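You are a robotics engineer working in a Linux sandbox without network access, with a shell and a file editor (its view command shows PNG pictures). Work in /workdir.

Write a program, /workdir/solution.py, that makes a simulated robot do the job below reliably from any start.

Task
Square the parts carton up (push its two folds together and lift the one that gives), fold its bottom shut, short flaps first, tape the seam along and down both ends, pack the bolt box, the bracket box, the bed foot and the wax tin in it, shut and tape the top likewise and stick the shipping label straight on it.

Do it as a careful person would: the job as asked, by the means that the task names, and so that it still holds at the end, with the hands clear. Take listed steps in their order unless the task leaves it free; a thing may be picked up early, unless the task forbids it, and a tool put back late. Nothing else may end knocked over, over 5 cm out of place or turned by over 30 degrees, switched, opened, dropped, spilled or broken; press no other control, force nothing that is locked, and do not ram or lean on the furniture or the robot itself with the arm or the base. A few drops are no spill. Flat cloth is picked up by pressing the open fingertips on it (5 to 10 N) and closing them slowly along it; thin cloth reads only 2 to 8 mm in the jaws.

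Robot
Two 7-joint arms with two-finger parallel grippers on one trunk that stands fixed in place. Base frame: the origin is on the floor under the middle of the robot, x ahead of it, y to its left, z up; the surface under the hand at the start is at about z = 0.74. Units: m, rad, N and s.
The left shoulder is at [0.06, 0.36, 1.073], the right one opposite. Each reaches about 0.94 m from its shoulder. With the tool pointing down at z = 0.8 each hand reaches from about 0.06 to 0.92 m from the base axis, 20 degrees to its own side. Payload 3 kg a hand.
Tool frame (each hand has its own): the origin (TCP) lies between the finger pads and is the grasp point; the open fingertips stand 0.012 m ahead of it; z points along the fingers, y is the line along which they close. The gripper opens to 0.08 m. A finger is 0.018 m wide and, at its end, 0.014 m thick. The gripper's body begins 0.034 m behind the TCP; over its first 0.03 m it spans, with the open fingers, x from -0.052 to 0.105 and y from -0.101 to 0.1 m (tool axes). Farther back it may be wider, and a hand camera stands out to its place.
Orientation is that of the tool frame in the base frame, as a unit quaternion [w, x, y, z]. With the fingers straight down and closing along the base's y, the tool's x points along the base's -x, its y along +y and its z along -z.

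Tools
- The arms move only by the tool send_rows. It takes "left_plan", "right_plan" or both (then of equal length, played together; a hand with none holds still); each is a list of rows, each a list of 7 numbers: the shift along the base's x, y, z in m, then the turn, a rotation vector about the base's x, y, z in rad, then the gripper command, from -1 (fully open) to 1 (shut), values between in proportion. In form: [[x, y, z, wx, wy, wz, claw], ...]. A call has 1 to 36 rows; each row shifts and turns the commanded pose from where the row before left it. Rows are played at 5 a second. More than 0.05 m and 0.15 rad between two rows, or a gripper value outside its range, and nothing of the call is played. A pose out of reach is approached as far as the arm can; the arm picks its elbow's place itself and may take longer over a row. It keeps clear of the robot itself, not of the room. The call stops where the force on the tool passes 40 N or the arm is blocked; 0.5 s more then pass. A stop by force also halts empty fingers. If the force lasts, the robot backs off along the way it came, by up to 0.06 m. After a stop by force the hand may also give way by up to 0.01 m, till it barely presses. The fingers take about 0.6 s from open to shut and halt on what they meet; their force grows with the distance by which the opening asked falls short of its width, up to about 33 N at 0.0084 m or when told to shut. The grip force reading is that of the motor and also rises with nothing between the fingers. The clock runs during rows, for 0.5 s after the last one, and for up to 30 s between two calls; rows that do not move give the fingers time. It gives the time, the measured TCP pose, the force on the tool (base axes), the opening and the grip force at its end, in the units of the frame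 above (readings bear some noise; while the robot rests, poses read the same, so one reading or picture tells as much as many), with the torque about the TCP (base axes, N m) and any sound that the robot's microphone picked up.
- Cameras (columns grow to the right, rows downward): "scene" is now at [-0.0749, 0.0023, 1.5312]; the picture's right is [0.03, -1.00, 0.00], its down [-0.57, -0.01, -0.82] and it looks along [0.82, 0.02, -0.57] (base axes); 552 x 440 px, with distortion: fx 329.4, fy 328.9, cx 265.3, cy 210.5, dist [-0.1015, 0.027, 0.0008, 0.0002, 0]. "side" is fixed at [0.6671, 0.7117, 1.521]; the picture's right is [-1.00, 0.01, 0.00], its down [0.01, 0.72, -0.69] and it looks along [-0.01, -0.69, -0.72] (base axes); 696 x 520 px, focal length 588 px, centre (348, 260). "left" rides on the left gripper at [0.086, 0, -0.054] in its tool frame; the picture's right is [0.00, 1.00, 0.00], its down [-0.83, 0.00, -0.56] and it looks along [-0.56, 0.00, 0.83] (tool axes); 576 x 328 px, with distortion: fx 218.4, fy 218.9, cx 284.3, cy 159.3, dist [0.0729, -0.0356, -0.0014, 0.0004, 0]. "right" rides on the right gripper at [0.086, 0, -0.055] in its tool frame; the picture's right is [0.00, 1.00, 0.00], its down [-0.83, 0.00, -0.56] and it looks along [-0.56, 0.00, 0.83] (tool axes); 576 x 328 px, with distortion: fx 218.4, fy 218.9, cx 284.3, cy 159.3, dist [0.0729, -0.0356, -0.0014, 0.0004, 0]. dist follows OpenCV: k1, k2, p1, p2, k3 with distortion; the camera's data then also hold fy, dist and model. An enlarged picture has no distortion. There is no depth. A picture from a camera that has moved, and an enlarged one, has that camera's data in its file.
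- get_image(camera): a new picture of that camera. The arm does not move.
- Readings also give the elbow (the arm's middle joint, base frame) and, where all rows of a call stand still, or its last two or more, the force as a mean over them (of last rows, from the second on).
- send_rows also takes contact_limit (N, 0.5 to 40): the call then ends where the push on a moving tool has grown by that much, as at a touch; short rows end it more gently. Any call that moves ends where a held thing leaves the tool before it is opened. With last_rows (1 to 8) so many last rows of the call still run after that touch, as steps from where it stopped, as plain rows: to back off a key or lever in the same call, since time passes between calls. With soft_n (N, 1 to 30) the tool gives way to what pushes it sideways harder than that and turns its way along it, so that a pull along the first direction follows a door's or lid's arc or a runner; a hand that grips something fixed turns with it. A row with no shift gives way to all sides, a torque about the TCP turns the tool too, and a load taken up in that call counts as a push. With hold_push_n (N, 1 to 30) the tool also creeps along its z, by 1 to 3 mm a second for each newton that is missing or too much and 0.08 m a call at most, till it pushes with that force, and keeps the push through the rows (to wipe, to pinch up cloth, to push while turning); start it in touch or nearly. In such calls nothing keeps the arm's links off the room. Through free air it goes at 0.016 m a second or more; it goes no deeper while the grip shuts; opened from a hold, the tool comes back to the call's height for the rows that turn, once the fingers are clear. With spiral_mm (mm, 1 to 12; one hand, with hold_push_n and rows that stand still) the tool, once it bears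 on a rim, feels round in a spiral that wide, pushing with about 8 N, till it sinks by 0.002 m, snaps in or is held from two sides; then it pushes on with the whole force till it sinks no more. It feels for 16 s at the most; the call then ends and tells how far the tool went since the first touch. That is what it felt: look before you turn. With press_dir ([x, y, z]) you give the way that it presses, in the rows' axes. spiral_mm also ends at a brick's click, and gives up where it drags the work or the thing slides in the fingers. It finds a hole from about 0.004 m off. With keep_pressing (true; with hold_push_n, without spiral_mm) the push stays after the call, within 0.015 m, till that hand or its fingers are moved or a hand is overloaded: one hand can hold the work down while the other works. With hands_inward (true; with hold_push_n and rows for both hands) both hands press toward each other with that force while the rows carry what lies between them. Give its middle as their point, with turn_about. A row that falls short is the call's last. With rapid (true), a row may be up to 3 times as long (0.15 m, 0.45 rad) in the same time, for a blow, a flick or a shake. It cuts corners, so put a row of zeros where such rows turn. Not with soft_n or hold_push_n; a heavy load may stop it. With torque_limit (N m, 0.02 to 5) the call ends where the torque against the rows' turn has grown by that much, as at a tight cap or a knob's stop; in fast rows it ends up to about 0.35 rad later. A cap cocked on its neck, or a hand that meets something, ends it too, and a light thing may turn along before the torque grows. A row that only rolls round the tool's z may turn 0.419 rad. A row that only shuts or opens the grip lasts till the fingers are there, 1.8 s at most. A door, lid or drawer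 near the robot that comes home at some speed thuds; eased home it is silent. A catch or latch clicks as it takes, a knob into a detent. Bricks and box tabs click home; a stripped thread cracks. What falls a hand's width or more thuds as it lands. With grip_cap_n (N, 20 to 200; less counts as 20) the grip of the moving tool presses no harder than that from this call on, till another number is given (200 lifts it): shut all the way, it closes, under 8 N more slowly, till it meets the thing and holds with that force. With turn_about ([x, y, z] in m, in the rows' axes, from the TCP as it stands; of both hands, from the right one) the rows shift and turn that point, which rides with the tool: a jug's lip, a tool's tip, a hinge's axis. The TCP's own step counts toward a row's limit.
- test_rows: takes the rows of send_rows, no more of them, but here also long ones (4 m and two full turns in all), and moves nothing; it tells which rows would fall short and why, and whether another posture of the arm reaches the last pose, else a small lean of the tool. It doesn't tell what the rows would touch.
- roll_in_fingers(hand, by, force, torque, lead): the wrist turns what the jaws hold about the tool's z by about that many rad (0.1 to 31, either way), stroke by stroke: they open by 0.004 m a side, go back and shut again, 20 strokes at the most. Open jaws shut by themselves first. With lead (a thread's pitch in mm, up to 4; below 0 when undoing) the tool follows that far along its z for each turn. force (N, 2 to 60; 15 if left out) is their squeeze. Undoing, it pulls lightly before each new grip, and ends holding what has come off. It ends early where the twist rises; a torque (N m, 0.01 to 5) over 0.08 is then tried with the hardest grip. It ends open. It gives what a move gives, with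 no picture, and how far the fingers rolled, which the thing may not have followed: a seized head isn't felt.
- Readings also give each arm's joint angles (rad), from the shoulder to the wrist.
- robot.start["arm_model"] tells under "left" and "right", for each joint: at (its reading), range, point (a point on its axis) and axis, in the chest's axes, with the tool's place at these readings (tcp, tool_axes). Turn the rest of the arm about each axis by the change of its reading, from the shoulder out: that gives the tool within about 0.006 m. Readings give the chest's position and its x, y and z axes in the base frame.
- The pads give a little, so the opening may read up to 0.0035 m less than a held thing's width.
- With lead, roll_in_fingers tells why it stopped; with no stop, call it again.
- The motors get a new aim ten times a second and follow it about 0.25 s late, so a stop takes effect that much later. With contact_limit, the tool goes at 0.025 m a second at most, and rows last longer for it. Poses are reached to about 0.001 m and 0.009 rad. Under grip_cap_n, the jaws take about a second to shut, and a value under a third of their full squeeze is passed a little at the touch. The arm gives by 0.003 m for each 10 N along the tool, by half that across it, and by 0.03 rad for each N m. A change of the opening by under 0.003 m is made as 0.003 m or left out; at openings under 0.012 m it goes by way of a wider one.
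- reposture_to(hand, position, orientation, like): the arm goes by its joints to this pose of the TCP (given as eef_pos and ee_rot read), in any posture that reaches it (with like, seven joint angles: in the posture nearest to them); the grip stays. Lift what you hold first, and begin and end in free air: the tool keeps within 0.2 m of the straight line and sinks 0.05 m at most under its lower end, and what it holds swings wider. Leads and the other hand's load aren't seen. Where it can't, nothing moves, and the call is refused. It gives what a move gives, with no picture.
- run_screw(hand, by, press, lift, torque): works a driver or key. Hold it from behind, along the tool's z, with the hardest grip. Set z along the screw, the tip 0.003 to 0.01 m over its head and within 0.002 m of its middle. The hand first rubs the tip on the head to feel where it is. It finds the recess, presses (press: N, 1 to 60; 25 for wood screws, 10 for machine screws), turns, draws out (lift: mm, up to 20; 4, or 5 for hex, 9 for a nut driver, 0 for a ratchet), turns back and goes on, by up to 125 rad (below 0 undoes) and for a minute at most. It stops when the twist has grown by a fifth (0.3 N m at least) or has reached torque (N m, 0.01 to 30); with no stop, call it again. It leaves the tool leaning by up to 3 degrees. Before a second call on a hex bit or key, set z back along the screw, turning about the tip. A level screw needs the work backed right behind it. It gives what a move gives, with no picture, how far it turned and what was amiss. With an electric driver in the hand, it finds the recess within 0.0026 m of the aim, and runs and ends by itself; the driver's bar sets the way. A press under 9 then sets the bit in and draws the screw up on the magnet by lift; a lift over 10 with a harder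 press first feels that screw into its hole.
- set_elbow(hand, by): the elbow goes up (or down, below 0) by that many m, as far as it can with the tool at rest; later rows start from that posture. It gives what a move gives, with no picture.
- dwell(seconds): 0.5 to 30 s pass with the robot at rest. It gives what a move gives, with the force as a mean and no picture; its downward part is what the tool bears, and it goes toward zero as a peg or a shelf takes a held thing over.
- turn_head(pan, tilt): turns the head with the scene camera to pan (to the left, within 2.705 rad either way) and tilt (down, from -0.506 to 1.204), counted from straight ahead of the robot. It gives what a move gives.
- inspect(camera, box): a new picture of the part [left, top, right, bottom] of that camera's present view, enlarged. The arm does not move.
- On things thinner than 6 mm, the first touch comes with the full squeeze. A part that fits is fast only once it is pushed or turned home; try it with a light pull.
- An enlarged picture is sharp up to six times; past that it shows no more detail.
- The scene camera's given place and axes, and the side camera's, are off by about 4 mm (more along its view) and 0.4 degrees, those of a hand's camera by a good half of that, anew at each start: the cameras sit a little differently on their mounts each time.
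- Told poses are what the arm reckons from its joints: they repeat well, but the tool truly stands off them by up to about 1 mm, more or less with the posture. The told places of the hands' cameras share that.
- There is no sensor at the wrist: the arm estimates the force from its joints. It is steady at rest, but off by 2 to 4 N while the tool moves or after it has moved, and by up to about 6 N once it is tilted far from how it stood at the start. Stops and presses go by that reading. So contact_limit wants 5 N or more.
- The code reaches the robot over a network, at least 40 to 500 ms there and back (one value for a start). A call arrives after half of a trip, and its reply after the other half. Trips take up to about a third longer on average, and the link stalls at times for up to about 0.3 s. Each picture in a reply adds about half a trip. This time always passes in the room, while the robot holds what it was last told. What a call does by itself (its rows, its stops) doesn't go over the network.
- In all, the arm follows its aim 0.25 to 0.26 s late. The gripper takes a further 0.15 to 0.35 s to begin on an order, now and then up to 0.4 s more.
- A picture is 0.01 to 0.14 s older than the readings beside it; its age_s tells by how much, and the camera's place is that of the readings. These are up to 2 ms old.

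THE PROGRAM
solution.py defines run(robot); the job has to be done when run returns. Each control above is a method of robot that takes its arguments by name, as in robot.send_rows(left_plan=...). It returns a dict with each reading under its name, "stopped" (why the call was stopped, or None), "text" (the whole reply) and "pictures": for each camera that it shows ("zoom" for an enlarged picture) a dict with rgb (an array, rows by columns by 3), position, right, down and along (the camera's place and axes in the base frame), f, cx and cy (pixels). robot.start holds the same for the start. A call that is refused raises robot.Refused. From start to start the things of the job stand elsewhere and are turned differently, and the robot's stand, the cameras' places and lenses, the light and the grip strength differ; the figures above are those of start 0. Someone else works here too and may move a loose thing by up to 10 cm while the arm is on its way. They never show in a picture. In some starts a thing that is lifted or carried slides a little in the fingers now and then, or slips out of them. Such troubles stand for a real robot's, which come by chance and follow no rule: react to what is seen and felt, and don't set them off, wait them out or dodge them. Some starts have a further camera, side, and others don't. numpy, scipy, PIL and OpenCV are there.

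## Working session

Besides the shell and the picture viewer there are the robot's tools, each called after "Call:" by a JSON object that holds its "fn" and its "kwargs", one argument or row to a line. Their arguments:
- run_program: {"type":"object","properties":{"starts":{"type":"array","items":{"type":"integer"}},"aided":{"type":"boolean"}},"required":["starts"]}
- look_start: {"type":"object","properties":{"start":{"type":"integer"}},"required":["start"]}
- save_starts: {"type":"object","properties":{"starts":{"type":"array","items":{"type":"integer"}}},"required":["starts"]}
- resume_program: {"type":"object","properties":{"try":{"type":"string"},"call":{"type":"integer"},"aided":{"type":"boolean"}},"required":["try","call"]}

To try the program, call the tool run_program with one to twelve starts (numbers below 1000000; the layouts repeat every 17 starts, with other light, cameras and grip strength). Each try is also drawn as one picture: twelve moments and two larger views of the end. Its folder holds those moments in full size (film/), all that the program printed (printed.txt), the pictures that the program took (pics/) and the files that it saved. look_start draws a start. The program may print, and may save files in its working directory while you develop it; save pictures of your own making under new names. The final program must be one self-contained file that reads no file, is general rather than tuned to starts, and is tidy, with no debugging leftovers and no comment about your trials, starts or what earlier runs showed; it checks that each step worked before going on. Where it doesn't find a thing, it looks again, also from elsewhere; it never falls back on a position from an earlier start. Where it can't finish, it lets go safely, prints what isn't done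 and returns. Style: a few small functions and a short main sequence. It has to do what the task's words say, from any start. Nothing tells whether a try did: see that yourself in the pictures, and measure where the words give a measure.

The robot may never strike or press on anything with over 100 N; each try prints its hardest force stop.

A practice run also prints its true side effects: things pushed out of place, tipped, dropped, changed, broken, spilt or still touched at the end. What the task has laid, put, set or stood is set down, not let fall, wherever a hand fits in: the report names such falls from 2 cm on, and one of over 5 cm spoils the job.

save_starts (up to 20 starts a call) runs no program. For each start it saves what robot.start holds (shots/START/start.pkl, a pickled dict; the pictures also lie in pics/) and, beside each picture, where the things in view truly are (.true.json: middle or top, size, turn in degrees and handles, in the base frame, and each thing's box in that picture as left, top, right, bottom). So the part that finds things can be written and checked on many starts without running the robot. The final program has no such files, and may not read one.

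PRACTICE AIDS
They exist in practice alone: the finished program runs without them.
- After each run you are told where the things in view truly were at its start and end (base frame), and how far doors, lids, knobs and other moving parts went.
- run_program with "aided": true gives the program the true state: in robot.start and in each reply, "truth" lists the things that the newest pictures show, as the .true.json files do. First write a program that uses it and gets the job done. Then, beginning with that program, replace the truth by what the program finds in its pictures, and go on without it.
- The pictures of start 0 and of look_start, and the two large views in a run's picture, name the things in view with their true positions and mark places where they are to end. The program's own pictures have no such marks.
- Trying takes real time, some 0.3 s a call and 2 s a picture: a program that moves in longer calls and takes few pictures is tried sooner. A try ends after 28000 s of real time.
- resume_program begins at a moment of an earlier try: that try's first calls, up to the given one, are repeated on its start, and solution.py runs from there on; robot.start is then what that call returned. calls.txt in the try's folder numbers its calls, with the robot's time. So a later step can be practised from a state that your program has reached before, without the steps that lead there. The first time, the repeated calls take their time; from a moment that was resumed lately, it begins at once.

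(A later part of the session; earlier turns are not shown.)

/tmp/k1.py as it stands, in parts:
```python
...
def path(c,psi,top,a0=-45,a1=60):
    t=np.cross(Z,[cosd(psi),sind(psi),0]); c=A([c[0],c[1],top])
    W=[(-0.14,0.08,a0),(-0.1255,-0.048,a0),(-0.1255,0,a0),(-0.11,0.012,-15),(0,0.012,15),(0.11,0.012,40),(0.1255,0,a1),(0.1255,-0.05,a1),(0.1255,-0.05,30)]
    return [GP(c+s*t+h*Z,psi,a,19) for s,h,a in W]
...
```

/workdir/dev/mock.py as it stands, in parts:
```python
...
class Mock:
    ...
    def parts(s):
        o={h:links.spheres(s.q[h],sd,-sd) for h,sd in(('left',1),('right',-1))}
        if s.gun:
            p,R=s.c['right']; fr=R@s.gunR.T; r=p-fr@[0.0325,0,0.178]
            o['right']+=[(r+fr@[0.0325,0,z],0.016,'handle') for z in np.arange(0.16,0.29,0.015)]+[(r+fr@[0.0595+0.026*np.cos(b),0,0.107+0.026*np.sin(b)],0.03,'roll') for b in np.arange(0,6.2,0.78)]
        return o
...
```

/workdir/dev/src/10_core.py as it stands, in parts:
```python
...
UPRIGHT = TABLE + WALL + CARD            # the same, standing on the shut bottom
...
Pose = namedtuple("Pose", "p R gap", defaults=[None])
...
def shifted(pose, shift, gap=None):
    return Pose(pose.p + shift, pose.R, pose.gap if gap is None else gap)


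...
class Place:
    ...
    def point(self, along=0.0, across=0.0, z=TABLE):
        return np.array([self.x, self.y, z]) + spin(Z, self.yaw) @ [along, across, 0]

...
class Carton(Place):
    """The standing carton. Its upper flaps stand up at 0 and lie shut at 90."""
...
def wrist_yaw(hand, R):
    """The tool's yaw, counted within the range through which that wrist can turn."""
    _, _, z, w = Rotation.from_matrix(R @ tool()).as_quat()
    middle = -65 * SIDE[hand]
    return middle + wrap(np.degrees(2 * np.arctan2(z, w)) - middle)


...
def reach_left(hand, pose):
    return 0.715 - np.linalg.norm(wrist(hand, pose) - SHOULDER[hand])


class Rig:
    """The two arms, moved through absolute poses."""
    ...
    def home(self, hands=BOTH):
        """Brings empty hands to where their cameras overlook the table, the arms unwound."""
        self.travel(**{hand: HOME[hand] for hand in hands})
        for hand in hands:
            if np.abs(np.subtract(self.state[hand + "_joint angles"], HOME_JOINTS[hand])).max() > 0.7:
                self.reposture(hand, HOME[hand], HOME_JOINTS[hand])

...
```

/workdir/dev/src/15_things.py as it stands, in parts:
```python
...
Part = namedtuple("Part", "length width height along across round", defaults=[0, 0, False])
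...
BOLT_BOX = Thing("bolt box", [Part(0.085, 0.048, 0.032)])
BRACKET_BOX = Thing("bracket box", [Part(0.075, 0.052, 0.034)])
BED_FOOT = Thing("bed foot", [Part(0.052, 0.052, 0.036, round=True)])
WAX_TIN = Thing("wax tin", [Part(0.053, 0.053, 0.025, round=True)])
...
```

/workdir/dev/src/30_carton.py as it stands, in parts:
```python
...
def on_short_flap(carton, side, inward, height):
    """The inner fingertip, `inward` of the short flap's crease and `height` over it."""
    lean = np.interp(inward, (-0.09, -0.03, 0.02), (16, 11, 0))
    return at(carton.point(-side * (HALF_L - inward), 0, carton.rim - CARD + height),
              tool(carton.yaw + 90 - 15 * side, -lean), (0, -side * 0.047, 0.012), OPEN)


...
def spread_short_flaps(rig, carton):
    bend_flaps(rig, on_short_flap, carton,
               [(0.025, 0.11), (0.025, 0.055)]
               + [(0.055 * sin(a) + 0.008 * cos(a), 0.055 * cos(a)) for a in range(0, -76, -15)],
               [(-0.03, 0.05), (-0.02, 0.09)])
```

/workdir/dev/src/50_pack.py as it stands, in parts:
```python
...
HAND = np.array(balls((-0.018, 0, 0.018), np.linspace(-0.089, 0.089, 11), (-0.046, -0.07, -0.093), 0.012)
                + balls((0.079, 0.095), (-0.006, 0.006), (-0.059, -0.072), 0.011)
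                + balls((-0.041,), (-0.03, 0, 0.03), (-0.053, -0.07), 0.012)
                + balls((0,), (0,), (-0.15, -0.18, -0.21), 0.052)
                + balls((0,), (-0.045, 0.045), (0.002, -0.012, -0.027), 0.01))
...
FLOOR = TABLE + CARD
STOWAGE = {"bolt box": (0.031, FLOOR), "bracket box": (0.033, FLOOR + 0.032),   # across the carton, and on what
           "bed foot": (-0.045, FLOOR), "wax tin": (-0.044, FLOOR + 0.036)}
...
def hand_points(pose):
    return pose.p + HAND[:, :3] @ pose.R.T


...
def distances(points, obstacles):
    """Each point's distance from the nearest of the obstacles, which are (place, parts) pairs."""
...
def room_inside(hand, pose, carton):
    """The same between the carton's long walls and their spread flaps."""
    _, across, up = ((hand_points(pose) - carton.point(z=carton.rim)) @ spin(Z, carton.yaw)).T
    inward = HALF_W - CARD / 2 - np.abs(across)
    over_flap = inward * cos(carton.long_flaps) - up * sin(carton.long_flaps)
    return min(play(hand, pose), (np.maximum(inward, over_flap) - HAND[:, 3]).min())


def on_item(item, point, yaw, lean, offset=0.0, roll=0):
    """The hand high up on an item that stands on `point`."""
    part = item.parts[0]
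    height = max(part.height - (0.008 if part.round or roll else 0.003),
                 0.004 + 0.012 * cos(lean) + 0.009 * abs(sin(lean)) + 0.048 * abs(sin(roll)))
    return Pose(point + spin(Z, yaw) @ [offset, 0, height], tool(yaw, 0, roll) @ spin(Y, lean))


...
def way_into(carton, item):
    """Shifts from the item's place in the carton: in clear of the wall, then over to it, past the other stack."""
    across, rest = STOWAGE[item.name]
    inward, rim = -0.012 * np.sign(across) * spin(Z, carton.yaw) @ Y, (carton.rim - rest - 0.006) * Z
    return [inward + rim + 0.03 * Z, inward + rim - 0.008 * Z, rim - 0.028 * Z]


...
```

```bash
cd /workdir/dev && ./lg 4
```

```text
09:31:14
== 047_start1
 2.0 #4 L01 lay_out x0.670 y0.025 ya93 op2
 7.5 #8 L02 lay_out* x0.670 y0.025 ya93 op2
 19.8 #15 L03 lay_out x0.616 y0.008 ya90 op2
 23.8 #19 L04 gather x0.616 y0.008 ya90 op2
 29.6 #23 L05 square x0.616 y0.008 ya90 op2
 47.7 #30 L06 square x0.616 y0.010 ya90 op6
 79.1 #43 L07 square x0.614 y0.089 ya90 op87
 83.3 #47 L08 stand x0.614 y0.089 ya90 op87
107.0 #58 L09 stand x0.675 y0.042 ya-45 DN lo-0 sh0 sk-5
111.2 #62 L10 shut x0.675 y0.042 ya-45 DN lo-0 sh0 sk-5
128.5 #70 L11 shut x0.676 y0.042 ya-49 DN lo-1 sh102 sk-3
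150.2 #78 L12 shut x0.678 y0.043 ya-49 DN lo46 sh93 sk-2
154.3 #82 L13 tape x0.678 y0.043 ya-49 DN lo46 sh93 sk-2
162.6 #85 L14 tape* x0.678 y0.043 ya-49 DN lo46 sh93 sk-2
275.6 #128 L15 tape x0.682 y0.047 ya-49 DN lo90 sh94 sk-2 | red tape gun 0.768,-0.270,0.769 y10 t0
279.7 #132 L16 turn x0.682 y0.047 ya-49 DN lo90 sh94 sk-2
312.3 #143 L17 turn x0.665 y0.040 ya0 UP lo0 sh0 sk-2
316.4 #147 L18 spread x0.665 y0.040 ya0 UP lo0 sh0 sk-2
335.7 #157 L19 spread x0.674 y0.039 ya-45 UP lo-0 sh0 sk-2
358.1 #165 L20 spread x0.674 y0.039 ya-45 UP lo-64 sh0 sk-2
375.0 #173 L21 spread x0.672 y0.040 ya-45 UP lo-64 sh-42 sk-2
379.9 #177 L22 packbol x0.672 y0.040 ya-45 UP lo-64 sh-42 sk-2
 grasp bolt box l y-43>-135 d30>30 roll0 r13 to [0.694 0.062 0.778]
385.5 #179 L23 packbol* x0.672 y0.040 ya-45 UP lo-64 sh-42 sk-2
410.1 #190 L24 packbol x0.672 y0.040 ya-45 UP lo-64 sh-42 sk-2 | bolt box 0.695,0.061,0.760 y-135 t0
414.1 #194 L25 packbra x0.672 y0.040 ya-45 UP lo-64 sh-42 sk-2
 grasp bracket box r y-34>45 d0>0 roll0 r12 to [0.687 0.055 0.812]
419.9 #196 L26 packbra* x0.672 y0.040 ya-45 UP lo-64 sh-42 sk-2
441.3 #207 L27 packbra x0.672 y0.040 ya-45 UP lo-64 sh-42 sk-2 | bracket box 0.695,0.064,0.793 y-135 t0
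445.5 #211 L28 packbed x0.672 y0.040 ya-45 UP lo-64 sh-42 sk-2
 grasp bed foot l y45>45 d35>35 roll0 r12 to [0.64 0.009 0.777]
451.6 #213 L29 packbed* x0.672 y0.040 ya-45 UP lo-64 sh-42 sk-2 | bed foot 0.704,0.435,0.758 y-121 t0
! SNAG Snag the bed foot is no longer there
463.0 #221 L30 packbed x0.672 y0.040 ya-45 UP lo-64 sh-42 sk-2
 grasp bed foot l y45>45 d35>35 roll0 r12 to [0.64 0.009 0.777]
468.7 #223 L31 packbed* x0.672 y0.040 ya-45 UP lo-64 sh-42 sk-2
! STOP carry 702 call 228 stopped in row 12 (left hand): the force on the tool passed its limit at 40 N (the readings are from after the stop); the commanded pose is now the measured one
! SNAG Snag stopped in row 12 (left hand): the force on the tool passed its limit at 40 N (the readings are from after the stop); the commanded pose is now the measured one
494.9 #236 L32 packbed x0.674 y0.040 ya-45 UP lo-64 sh-42 sk-2 | bed foot 0.651,0.011,0.762 y-118 t0
499.0 #240 L33 packbed x0.674 y0.040 ya-45 UP lo-64 sh-42 sk-2
502.5 #244 L34 packbed x0.674 y0.040 ya-45 UP lo-64 sh-42 sk-2
506.9 #248 L35 packbed x0.674 y0.040 ya-45 UP lo-64 sh-42 sk-2
511.6 #252 L36 packbed x0.674 y0.040 ya-45 UP lo-64 sh-42 sk-2
! EXC Failed('cannot find the bed foot') [('complete', 1071), ('complete', 957), ('logged', 1069), ('pack', 926), ('see_things', 795), ('seek', 784)]
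== 047_start10
 2.6 #4 L01 lay_out x0.715 y0.120 ya90 op2
 6.7 #8 L02 lay_out* x0.715 y0.120 ya90 op2
 16.7 #15 L03 lay_out x0.616 y0.109 ya90 op2
 19.3 #19 L04 gather x0.616 y0.109 ya90 op2
 grasp bed foot l y-180>-135 d50>50 roll0 r8 to [0.815 0.255 0.771]
 31.4 #21 L05 gather* x0.616 y0.109 ya90 op2
 49.3 #32 L06 gather x0.616 y0.109 ya90 op2 | bed foot 0.818,0.262,0.758 y-160 t0
 53.6 #36 L07 square x0.616 y0.109 ya90 op2
 69.5 #43 L08 square x0.616 y0.110 ya90 op5
 96.8 #56 L09 square x0.616 y0.186 ya90 op86
 99.4 #60 L10 stand x0.616 y0.186 ya90 op86
120.1 #71 L11 stand x0.674 y0.075 ya-45 DN lo0 sh0 sk-5
122.7 #75 L12 shut x0.674 y0.075 ya-45 DN lo0 sh0 sk-5
137.8 #83 L13 shut x0.675 y0.076 ya-48 DN lo-1 sh100 sk-3
156.7 #91 L14 shut x0.674 y0.075 ya-48 DN lo46 sh94 sk-2
159.3 #95 L15 tape x0.674 y0.075 ya-48 DN lo46 sh94 sk-2
165.9 #98 L16 tape* x0.674 y0.075 ya-48 DN lo46 sh94 sk-2
266.4 #142 L17 tape x0.679 y0.079 ya-48 DN lo90 sh95 sk-2
269.0 #146 L18 turn x0.679 y0.079 ya-48 DN lo90 sh95 sk-2
298.0 #157 L19 turn x0.665 y0.075 ya0 UP lo1 sh0 sk-2
300.6 #161 L20 spread x0.665 y0.075 ya0 UP lo1 sh0 sk-2
315.6 #171 L21 spread x0.675 y0.076 ya-45 UP lo0 sh0 sk-2
335.4 #179 L22 spread x0.676 y0.075 ya-45 UP lo-63 sh0 sk-2
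! STOP bend_flaps 416 call 180 a hand fell short of its aim
!.338.9 #180 bend_flaps/tr right hand out of reach, approached as far as the arm can: row 9 (row 9: the arm is stretched; short
! SNAG Snag a hand fell short of its aim
! STOP back_off 244 call 184 a hand fell short of its aim
!.344.5 #184 back_off right hand out of reach, approached as far as the arm can: row 1 (row 1: the arm is stretched; short
347.5 #188 L23 spread x0.676 y0.075 ya-45 UP lo-63 sh0 sk-2
! STOP bend_flaps 416 call 189 a hand fell short of its aim
!.351.0 #189 bend_flaps/tr right hand out of reach, approached as far as the arm can: row 9 (row 9: the arm is stretched; short
! SNAG Snag a hand fell short of its aim
! STOP back_off 244 call 193 a hand fell short of its aim
!.356.4 #193 back_off right hand out of reach, approached as far as the arm can: row 1 (row 1: the arm is stretched; short
359.8 #197 L24 spread x0.676 y0.075 ya-45 UP lo-63 sh0 sk-2
! STOP bend_flaps 416 call 198 a hand fell short of its aim
!.363.5 #198 bend_flaps/tr right hand out of reach, approached as far as the arm can: row 9 (row 9: the arm is stretched; short
! SNAG Snag a hand fell short of its aim
! STOP back_off 244 call 202 a hand fell short of its aim
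!.369.4 #202 back_off right hand out of reach, approached as far as the arm can: row 1 (row 1: the arm is stretched; short
372.7 #206 L25 spread x0.676 y0.075 ya-45 UP lo-63 sh0 sk-2
388.0 #214 L26 spread x0.676 y0.076 ya-45 UP lo-63 sh-41 sk-2
390.6 #218 L27 packbol x0.676 y0.076 ya-45 UP lo-63 sh-41 sk-2
 grasp bolt box l y13>-135 d30>30 roll0 r13 to [0.698 0.097 0.778]
394.8 #220 L28 packbol* x0.676 y0.076 ya-45 UP lo-63 sh-41 sk-2
418.5 #231 L29 packbol x0.676 y0.076 ya-45 UP lo-63 sh-41 sk-2 | bolt box 0.699,0.097,0.760 y45 t0
421.1 #235 L30 packbra x0.676 y0.076 ya-45 UP lo-63 sh-41 sk-2
 grasp bracket box r y-27>45 d0>0 roll0 r12 to [0.691 0.09 0.812]
425.4 #237 L31 packbra* x0.676 y0.076 ya-45 UP lo-63 sh-41 sk-2
! STOP carry 701 call 241 stopped in row 7 (right hand): the held thing left the tool; the commanded pose is now the measured one
! SNAG Snag stopped in row 7 (right hand): the held thing left the tool; the commanded pose is now the measured one
442.1 #249 L32 packbra x0.676 y0.076 ya-45 UP lo-63 sh-41 sk-2 | bracket box 0.819,-0.336,0.757 y-24 t0
 grasp bracket box r y-24>45 d0>0 roll0 r12 to [0.691 0.09 0.812]
446.4 #251 L33 packbra* x0.676 y0.076 ya-45 UP lo-63 sh-41 sk-2
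465.0 #262 L34 packbra x0.676 y0.076 ya-45 UP lo-63 sh-41 sk-2 | bracket box 0.698,0.098,0.793 y45 t0
467.6 #266 L35 packbed x0.676 y0.076 ya-45 UP lo-63 sh-41 sk-2
 grasp bed foot l y90>45 d35>35 roll0 r12 to [0.644 0.044 0.777]
473.6 #268 L36 packbed* x0.676 y0.076 ya-45 UP lo-62 sh-41 sk-2
! STOP carry 702 call 273 stopped in row 12 (left hand): the force on the tool passed its limit at 42 N (the readings are from after the stop); the commanded pose is now the measured one
! SNAG Snag stopped in row 12 (left hand): the force on the tool passed its limit at 42 N (the readings are from after the stop); the commanded pose is now the measured one
495.6 #281 L37 packbed x0.677 y0.077 ya-45 UP lo-63 sh-41 sk-2 | bed foot 0.653,0.046,0.762 y162 t0
498.2 #285 L38 packbed x0.677 y0.077 ya-45 UP lo-63 sh-41 sk-2
500.8 #289 L39 packbed x0.677 y0.077 ya-45 UP lo-63 sh-41 sk-2
503.8 #293 L40 packbed x0.677 y0.077 ya-45 UP lo-63 sh-41 sk-2
507.0 #297 L41 packbed x0.677 y0.077 ya-45 UP lo-63 sh-41 sk-2
! EXC Failed('cannot find the bed foot') [('complete', 1071), ('complete', 957), ('logged', 1069), ('pack', 926), ('see_things', 795), ('seek', 784)]
== 047_start14
 2.0 #4 L01 lay_out x0.715 y0.020 ya90 op2
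 7.5 #8 L02 lay_out* x0.715 y0.020 ya90 op2
 19.9 #15 L03 lay_out x0.617 y0.009 ya90 op2
 23.7 #19 L04 gather x0.617 y0.009 ya90 op2
 grasp bolt box l y-150>-105 d50>50 roll0 r15 to [0.655 0.321 0.772]
 32.3 #21 L05 gather* 
 51.5 #32 L06 gather x0.617 y0.009 ya90 op2 | bolt box 0.661,0.346,0.756 y-105 t0
 grasp bracket box r y89>89 d0>0 roll-16 r23 to [0.66 -0.42 0.772]
 58.2 #34 L07 gather* x0.617 y0.009 ya90 op2
 76.3 #45 L08 gather x0.617 y0.009 ya90 op2 | bracket box 0.662,-0.421,0.757 y89 t0
 81.8 #49 L09 square x0.617 y0.009 ya90 op2
 99.1 #56 L10 square x0.617 y0.010 ya90 op5
129.3 #69 L11 square x0.617 y0.087 ya91 op87
133.0 #73 L12 stand x0.617 y0.087 ya91 op87
155.5 #84 L13 stand x0.673 y0.043 ya-45 DN lo-0 sh0 sk-5
159.2 #88 L14 shut x0.673 y0.043 ya-45 DN lo-0 sh0 sk-5
175.8 #96 L15 shut x0.675 y0.043 ya-47 DN lo-1 sh102 sk-3
196.7 #104 L16 shut x0.675 y0.043 ya-47 DN lo47 sh94 sk-2
200.4 #108 L17 tape x0.675 y0.043 ya-47 DN lo47 sh94 sk-2
208.5 #111 L18 tape* x0.675 y0.043 ya-47 DN lo47 sh94 sk-2
317.6 #154 L19 tape x0.680 y0.047 ya-48 DN lo90 sh95 sk-2
321.2 #158 L20 turn x0.680 y0.047 ya-48 DN lo90 sh95 sk-2
353.0 #169 L21 turn x0.666 y0.040 ya0 UP lo0 sh0 sk-2
356.6 #173 L22 spread x0.666 y0.040 ya0 UP lo0 sh0 sk-2
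374.6 #183 L23 spread x0.674 y0.039 ya-45 UP lo-0 sh0 sk-2
396.3 #191 L24 spread x0.674 y0.038 ya-45 UP lo-64 sh0 sk-2
411.8 #199 L25 spread x0.674 y0.038 ya-45 UP lo-64 sh-42 sk-2
415.5 #203 L26 packbol x0.674 y0.038 ya-45 UP lo-64 sh-42 sk-2
 grasp bolt box l y75>-135 d30>30 roll0 r13 to [0.696 0.06 0.778]
421.4 #205 L27 packbol* x0.674 y0.038 ya-45 UP lo-64 sh-42 sk-2
448.6 #216 L28 packbol x0.674 y0.038 ya-45 UP lo-64 sh-42 sk-2 | bolt box 0.697,0.057,0.760 y45 t0
452.3 #220 L29 packbra x0.674 y0.038 ya-45 UP lo-64 sh-42 sk-2
 grasp bracket box r y89>45 d0>0 roll0 r12 to [0.689 0.053 0.812]
458.4 #222 L30 packbra* x0.674 y0.038 ya-45 UP lo-64 sh-42 sk-2
478.7 #233 L31 packbra x0.674 y0.038 ya-45 UP lo-64 sh-42 sk-2 | bracket box 0.697,0.061,0.793 y45 t0
482.5 #237 L32 packbed x0.674 y0.038 ya-45 UP lo-64 sh-42 sk-2
 grasp bed foot l y90>45 d35>35 roll0 r12 to [0.642 0.007 0.777]
489.5 #239 L33 packbed* x0.674 y0.038 ya-45 UP lo-64 sh-42 sk-2
511.5 #250 L34 packbed x0.675 y0.038 ya-45 UP lo-64 sh-42 sk-2 | bed foot 0.651,0.007,0.762 y-5 t0
515.2 #254 L35 packwax x0.675 y0.038 ya-45 UP lo-64 sh-42 sk-2
 grasp wax tin r y75>45 d25>25 roll0 r18 to [0.644 0.007 0.804]
521.7 #256 L36 packwax* x0.675 y0.038 ya-45 UP lo-64 sh-42 sk-2
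! STOP home 234 call 264 a hand fell short of its aim
!.540.6 #264 home/tr right hand out of reach, approached as far as the arm can: row 3 (row 3: the arm is stretched; short
! SNAG Snag a hand fell short of its aim
! STOP back_off 244 call 268 a hand fell short of its aim
!.547.2 #268 back_off right hand out of reach, approached as far as the arm can: row 1 (row 1: the arm is stretched; short
551.2 #272 L37 packwax x0.675 y0.038 ya-45 UP lo-64 sh-42 sk-2 | wax tin 0.644,0.007,0.792 y1 t0
554.9 #276 L38 shut x0.675 y0.038 ya-45 UP lo-64 sh-42 sk-2
573.9 #284 L39 shut x0.675 y0.038 ya-45 UP lo-64 sh92 sk-2
597.2 #292 L40 shut x0.677 y0.040 ya-45 UP lo35 sh92 sk-2
600.9 #296 L41 tape x0.677 y0.040 ya-45 UP lo35 sh92 sk-2
609.4 #299 L42 tape* x0.677 y0.040 ya-45 UP lo35 sh92 sk-2
! SNAG Snag nothing to press on
690.0 #337 L43 tape x0.661 y0.023 ya-35 UP lo90 sh92 sk-2 | bolt box 0.682,0.045,0.759 y55 t0 | bracket box 0.680,0.049,0.792 y55 t0 | bed foot 0.643,-0.012,0.761 y5 t0 | wax tin 0.636,-0.014,0.792 y11 t0 | red tape gun 
693.7 #341 L44 label x0.661 y0.023 ya-35 UP lo90 sh92 sk-2
700.8 #344 L45 label* x0.661 y0.023 ya-35 UP lo90 sh93 sk-2
768.0 #381 L46 label x0.659 y0.025 ya-35 UP lo90 sh92 sk-2 | shipping label 0.643,-0.006,0.845 y-124 t0
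DONE t=768
== 047_start7
 1.9 #4 L01 lay_out x0.680 y0.059 ya108 op2
 6.5 #8 L02 lay_out* x0.680 y0.059 ya108 op2
 19.0 #15 L03 lay_out 
 21.5 #19 L04 lay_out 
 25.1 #23 L05 lay_out x0.615 y0.104 ya90 op2
 29.1 #27 L06 lay_out 
 32.5 #31 L07 gather 
 35.0 #35 L08 gather 
 38.6 #39 L09 gather x0.615 y0.104 ya90 op2
 grasp bed foot l y-150>-150 d40>40 roll0 r19 to [0.814 0.256 0.771]
 51.6 #41 L10 gather* 
 70.7 #52 L11 gather | bed foot 0.820,0.260,0.758 y134 t0
 73.2 #56 L12 gather 
 76.8 #60 L13 gather x0.615 y0.104 ya90 op2
 82.4 #64 L14 square 
 85.6 #68 L15 square 
 89.2 #72 L16 square x0.615 y0.104 ya90 op2
107.5 #79 L17 square 
110.1 #83 L18 square 
113.7 #87 L19 square x0.616 y0.106 ya90 op5
144.9 #100 L20 square x0.615 y0.185 ya91 op86
148.1 #104 L21 stand x0.615 y0.185 ya91 op86
169.6 #115 L22 stand x0.676 y0.077 ya-45 DN lo-0 sh0 sk-5
172.9 #119 L23 shut x0.676 y0.077 ya-45 DN lo-0 sh0 sk-5
189.5 #127 L24 shut x0.675 y0.077 ya-48 DN lo-1 sh101 sk-3
209.5 #135 L25 shut x0.676 y0.077 ya-48 DN lo46 sh94 sk-3
212.8 #139 L26 tape x0.676 y0.077 ya-48 DN lo46 sh94 sk-3
219.8 #142 L27 tape* x0.676 y0.077 ya-48 DN lo46 sh94 sk-3
327.5 #186 L28 tape x0.678 y0.080 ya-48 DN lo90 sh96 sk-2
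330.8 #190 L29 turn x0.678 y0.080 ya-48 DN lo90 sh96 sk-2
361.4 #201 L30 turn x0.666 y0.074 ya0 UP lo0 sh0 sk-2
364.7 #205 L31 spread x0.666 y0.074 ya0 UP lo0 sh0 sk-2
381.1 #215 L32 spread x0.675 y0.074 ya-45 UP lo-0 sh0 sk-2
402.0 #223 L33 spread x0.675 y0.074 ya-45 UP lo-64 sh0 sk-2
! STOP bend_flaps 416 call 224 a hand fell short of its aim
!.406.3 #224 bend_flaps/tr right hand out of reach, approached as far as the arm can: row 9 (row 9: the arm is stretched; short
! SNAG Snag a hand fell short of its aim
! STOP back_off 244 call 228 a hand fell short of its aim
!.412.4 #228 back_off right hand out of reach, approached as far as the arm can: row 1 (row 1: the arm is stretched; short
415.7 #232 L34 spread x0.675 y0.074 ya-45 UP lo-64 sh0 sk-2
431.3 #240 L35 spread x0.676 y0.073 ya-46 UP lo-64 sh-41 sk-2
434.5 #244 L36 packbol x0.676 y0.073 ya-46 UP lo-64 sh-41 sk-2
 grasp bolt box l y81>-136 d30>30 roll0 r13 to [0.698 0.094 0.778]
440.0 #246 L37 packbol* x0.676 y0.073 ya-46 UP lo-64 sh-41 sk-2
466.3 #257 L38 packbol x0.676 y0.073 ya-46 UP lo-64 sh-41 sk-2 | bolt box 0.697,0.093,0.760 y44 t0
469.5 #261 L39 packbra x0.676 y0.073 ya-46 UP lo-64 sh-41 sk-2
 grasp bracket box r y24>44 d0>0 roll0 r12 to [0.691 0.087 0.812]
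474.3 #263 L40 packbra* x0.676 y0.073 ya-46 UP lo-64 sh-41 sk-2
493.7 #274 L41 packbra x0.676 y0.073 ya-46 UP lo-64 sh-41 sk-2 | bracket box 0.700,0.096,0.793 y44 t0
496.9 #278 L42 packbed x0.676 y0.073 ya-46 UP lo-64 sh-41 sk-2
 grasp bed foot l y75>44 d25>35 roll0 r11 to [0.643 0.041 0.782]
502.6 #280 L43 packbed* x0.676 y0.073 ya-46 UP lo-63 sh-41 sk-2
522.6 #291 L44 packbed x0.676 y0.074 ya-45 UP lo-64 sh-41 sk-2 | bed foot 0.645,0.038,0.762 y104 t0
525.8 #295 L45 packwax x0.676 y0.074 ya-45 UP lo-64 sh-41 sk-2
 grasp wax tin r y60>45 d20>20 roll0 r12 to [0.645 0.043 0.804]
531.1 #297 L46 packwax* x0.676 y0.074 ya-45 UP lo-64 sh-41 sk-2 | wax tin 0.598,-0.339,0.752 y17 t0
! SNAG Snag the wax tin is no longer there
541.4 #305 L47 packwax x0.676 y0.074 ya-45 UP lo-64 sh-41 sk-2
 grasp wax tin r y45>45 d20>20 roll0 r14 to [0.645 0.043 0.804]
546.7 #307 L48 packwax* x0.676 y0.074 ya-45 UP lo-64 sh-41 sk-2
! STOP home 234 call 315 a hand fell short of its aim
!.565.5 #315 home/tr right hand out of reach, approached as far as the arm can: row 3 (row 3: the arm is stretched; short
! SNAG Snag a hand fell short of its aim
! STOP back_off 244 call 319 a hand fell short of its aim
!.571.8 #319 back_off right hand out of reach, approached as far as the arm can: row 1 (row 1: the arm is stretched; short
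575.4 #323 L49 packwax x0.676 y0.074 ya-45 UP lo-64 sh-41 sk-2 | wax tin 0.644,0.042,0.792 y17 t0
578.6 #327 L50 shut x0.676 y0.074 ya-45 UP lo-64 sh-41 sk-2
596.6 #335 L51 shut x0.677 y0.074 ya-45 UP lo-64 sh93 sk-3
618.3 #343 L52 shut x0.678 y0.074 ya-45 UP lo35 sh93 sk-3
621.5 #347 L53 tape x0.678 y0.074 ya-45 UP lo35 sh93 sk-3
629.0 #350 L54 tape* x0.678 y0.074 ya-45 UP lo35 sh93 sk-3
! SNAG Snag nothing to press on
707.4 #389 L55 tape x0.660 y0.057 ya-35 UP lo90 sh93 sk-2 | bolt box 0.679,0.080,0.759 y54 t0 | bracket box 0.681,0.083,0.792 y55 t0 | bed foot 0.635,0.016,0.761 y114 t0 | wax tin 0.633,0.021,0.792 y28 t0
710.7 #393 L56 label x0.660 y0.057 ya-35 UP lo90 sh93 sk-2
717.7 #396 L57 label* x0.660 y0.057 ya-35 UP lo90 sh93 sk-2
779.6 #433 L58 label x0.658 y0.058 ya-35 UP lo90 sh93 sk-2 | shipping label 0.640,0.025,0.845 y-125 t0
DONE t=780
```

```bash
cd /workdir/runs && sed 's/  */ /g' 047_start14/log.txt | awk '/L18 tape/,/L19 tape/' | cut -c1-120; echo; sed 's/  */ /g' 047_start14/log.txt | awk '/L42 tape/,/L43 tape/' | cut -c1-120; for s in 14 7; do sed 's/  */ /g' 047_start$s/log.txt | awk '/grasp bed foot l y(90|75)/,/packwax/' | grep carry; done; sed -n '180,181p' 047_start10/calls.txt | cut -c1-600
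```

```text
208.5 #111 L18 tape* x0.675 y0.043 ya-47 DN lo47 sh94 sk-2
.213.8 #113 take_gun/gr r F1,-1,0 e0,1,-0 g22.1
.227.5 #118 lay_tape l F1,1,7 e0,-1,2 g61.0
.228.7 #119 lay_tape/pr l F1,1,16 e0,-1,7 g60.3
.229.8 #120 lay_tape/pr l F0,2,22 e0,-1,11 g60.3
.237.3 #123 lay_tape r F4,-6,-4 e2,-2,1 g22.6
.250.9 #130 lay_tape/pr r F3,-2,8 e-0,0,5 g22.1
.253.2 #131 lay_tape r F3,-3,9 e-0,-0,5 g22.1
.261.7 #134 lay_tape/pr l F-5,0,22 e0,0,8 g49.9
.262.8 #135 lay_tape/pr l F-5,0,28 e0,0,11 g49.9
.281.7 #139 lay_tape r F-5,7,8 e-5,4,6 g24.0
.300.2 #147 put_gun_back/gr r F3,0,3 e1,-1,0 g60.0
317.6 #154 L19 tape x0.680 y0.047 ya-48 DN lo90 sh95 sk-2

609.4 #299 L42 tape* x0.677 y0.040 ya-45 UP lo35 sh92 sk-2
.614.3 #301 take_gun/gr r F0,0,1 e0,0,-0 g22.1
.626.9 #306 lay_tape l F4,3,7 e3,1,5 g61.4
.628.2 #307 lay_tape/pr l F0,2,15 e1,-0,8 g61.1
.629.3 #308 lay_tape/pr l F-2,3,19 e1,-0,10 g61.0
.638.2 #312 lay_tape r F5,-6,-4 e2,-2,1 g22.6
.652.6 #319 lay_tape/pr r F2,-4,6 e1,-1,5 g22.1
.654.9 #320 lay_tape r F3,-3,7 e1,-1,5 g22.1
.664.8 #324 lay_tape/pr l F2,2,14 e3,3,5 g50.1
.665.8 #325 lay_tape/pr l F5,5,20 e4,3,8 g49.8
! SNAG Snag nothing to press on
.670.2 #328 back_off/gr l F3,-2,-1 e2,-0,-1 g69.8
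.674.6 #330 back_off/gr r F2,-2,1 e1,-0,5 g43.0
690.0 #337 L43 tape x0.661 y0.023 ya-35 UP lo90 sh92 sk-2 | bolt box 0.682,0.045,0.759 y55 t0 | bracket box 0.680,0.049,
.491.9 #240 carry l F0,0,-1 e3,-1,1 g79.8
.493.9 #241 carry/gr l F0,0,-2 e3,-1,1 g49.4
.502.9 #244 carry l F-12,1,36 e6,-1,19 g49.4 r0.09
.505.0 #245 carry/gr l F-9,0,34 e7,-1,19 g72.3 r0.08
.507.4 #246 carry l F0,-3,-1 e3,-0,0 g72.3
.507.0 #282 carry/gr l F0,-1,0 e-1,-1,1 g49.0
.515.1 #285 carry l F-11,2,31 e3,-2,15 g49.0 r0.07
.517.1 #286 carry/gr l F-8,1,31 e3,-2,14 g72.0 r0.07
180 338.9 s send_rows
181 340.4 s send_rows
```

View /workdir/runs/047_start7/film.png

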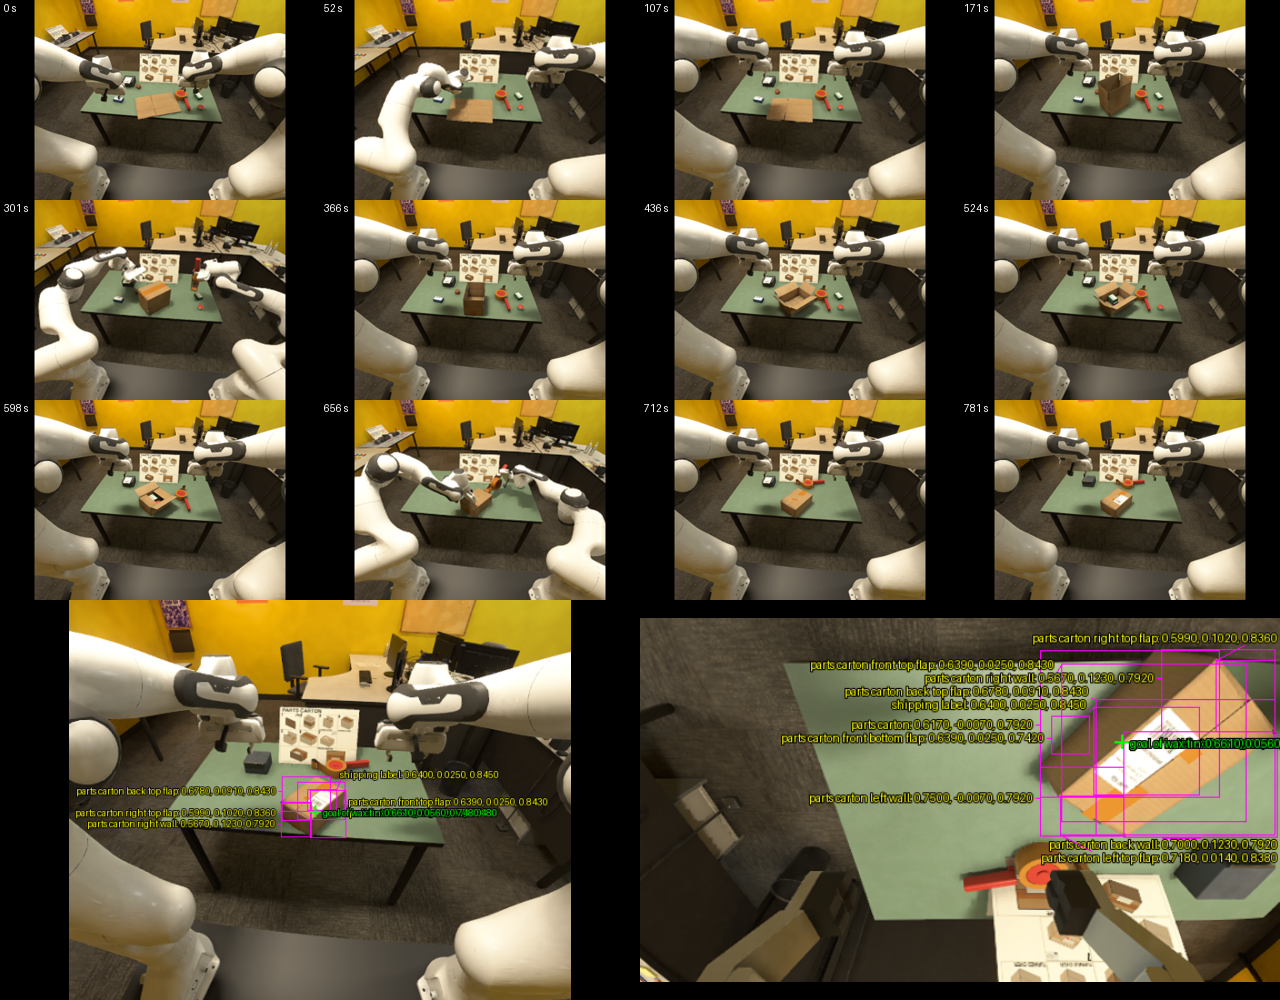

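```bash
cd /workdir/dev && cat > /tmp/w/m14.py <<'E'
import sys; sys.argv=['x']; sys.path.insert(0,'/tmp/w')
from m8 import *
for y in (0.04,0.076):
    c=Carton(0.676,y,-45,UPRIGHT,-64,0); m=mock.Mock(); rig=Rig(m); print(y)
    P=on_short_flap(c,-1,0.025,0.11); print(P.p,reach_left('right',P),reach_left('right',Pose(np.r_[P.p[:2],1.0],P.R)),wrist_yaw('right',P.R))
    spread_short_flaps(rig,c); rig.home()
    for lean in (20,25):
        put=on_item(WAX_TIN,c.point(0,-0.044,FLOOR+0.042),45,lean); print('tin',lean,[round(reach_left('right',shifted(put,s)),3) for s in [0*Z,*way_into(c,WAX_TIN),(1-put.p[2])*Z]])
# put tables
stack=lambda c:[(c,[Part(0.048,0.085,0.0355,0,0.031),Part(0.052,0.075,0.0695,0,0.035)])]
c=Carton(0.676,0.076,-45,UPRIGHT,-64,-41)
for it,hand in ((BOLT_BOX,'left'),(BRACKET_BOX,'right'),(BED_FOOT,'left'),(WAX_TIN,'right')):
  ac,rest=STOWAGE[it.name]
  for turn in (90,-90):
   for drop in ((0.006,0.012,0.018) if it is BED_FOOT else (0.006,)):
    o=''
    for lean in range(-20,41,5):
        put=on_item(it,c.point(0,ac,rest+drop),c.yaw+turn,lean); r=room_inside(hand,put,c)
        s=(distances(hand_points(put),stack(c))-HAND[:,3]).min() if it.parts[0].round else 0
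        if r>-0.004 and s>-0.012: o+=' %d:%.0f/%.0f'%(lean,1e3*r,1e3*s)
    print(it.name,turn,drop,o)
E
python3 /tmp/w/m14.py
```

```text
0.04
[ 0.78 -0.04  0.96] 0.012092812089655514 0.006039130264562154 60.0
tin 20 [np.float64(0.036), np.float64(0.024), np.float64(0.025), np.float64(0.037), np.float64(0.021)]
tin 25 [np.float64(0.017), np.float64(0.005), np.float64(0.006), np.float64(0.018), np.float64(0.002)]
0.076
[ 0.78 -0.01  0.96] -0.0029119528058710875 -0.008840156375383268 60.0
  bend_flaps:416 right err 0.004 slack 0.45 j4 jump 0.46 [ 0.4  1.1  0.1  0.6 -0.   1.4 -0.6]
tin 20 [np.float64(0.015), np.float64(0.004), np.float64(0.005), np.float64(0.017), np.float64(0.001)]
tin 25 [np.float64(-0.004), np.float64(-0.016), np.float64(-0.014), np.float64(-0.003), np.float64(-0.018)]
bolt box 90 0.006 
bolt box -90 0.006  20:-2/0 25:6/0 30:13/0 35:8/0 40:-4/0
bracket box 90 0.006  -10:-1/0 -5:9/0 0:7/0 5:-4/0
bracket box -90 0.006  5:-0/0 10:1/0 15:0/0 20:0/0 25:-0/0 30:-0/0 35:-0/0 40:-0/0
bed foot 90 0.006 
bed foot 90 0.012  20:-4/-2 25:5/-7
bed foot 90 0.018  20:1/4 25:10/-1 30:17/-7
bed foot -90 0.006 
bed foot -90 0.012 
bed foot -90 0.018 
wax tin 90 0.006  15:5/23 20:15/18 25:-4/13
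wax tin -90 0.006  -15:-2/15 -10:0/24 -5:-1/30
```

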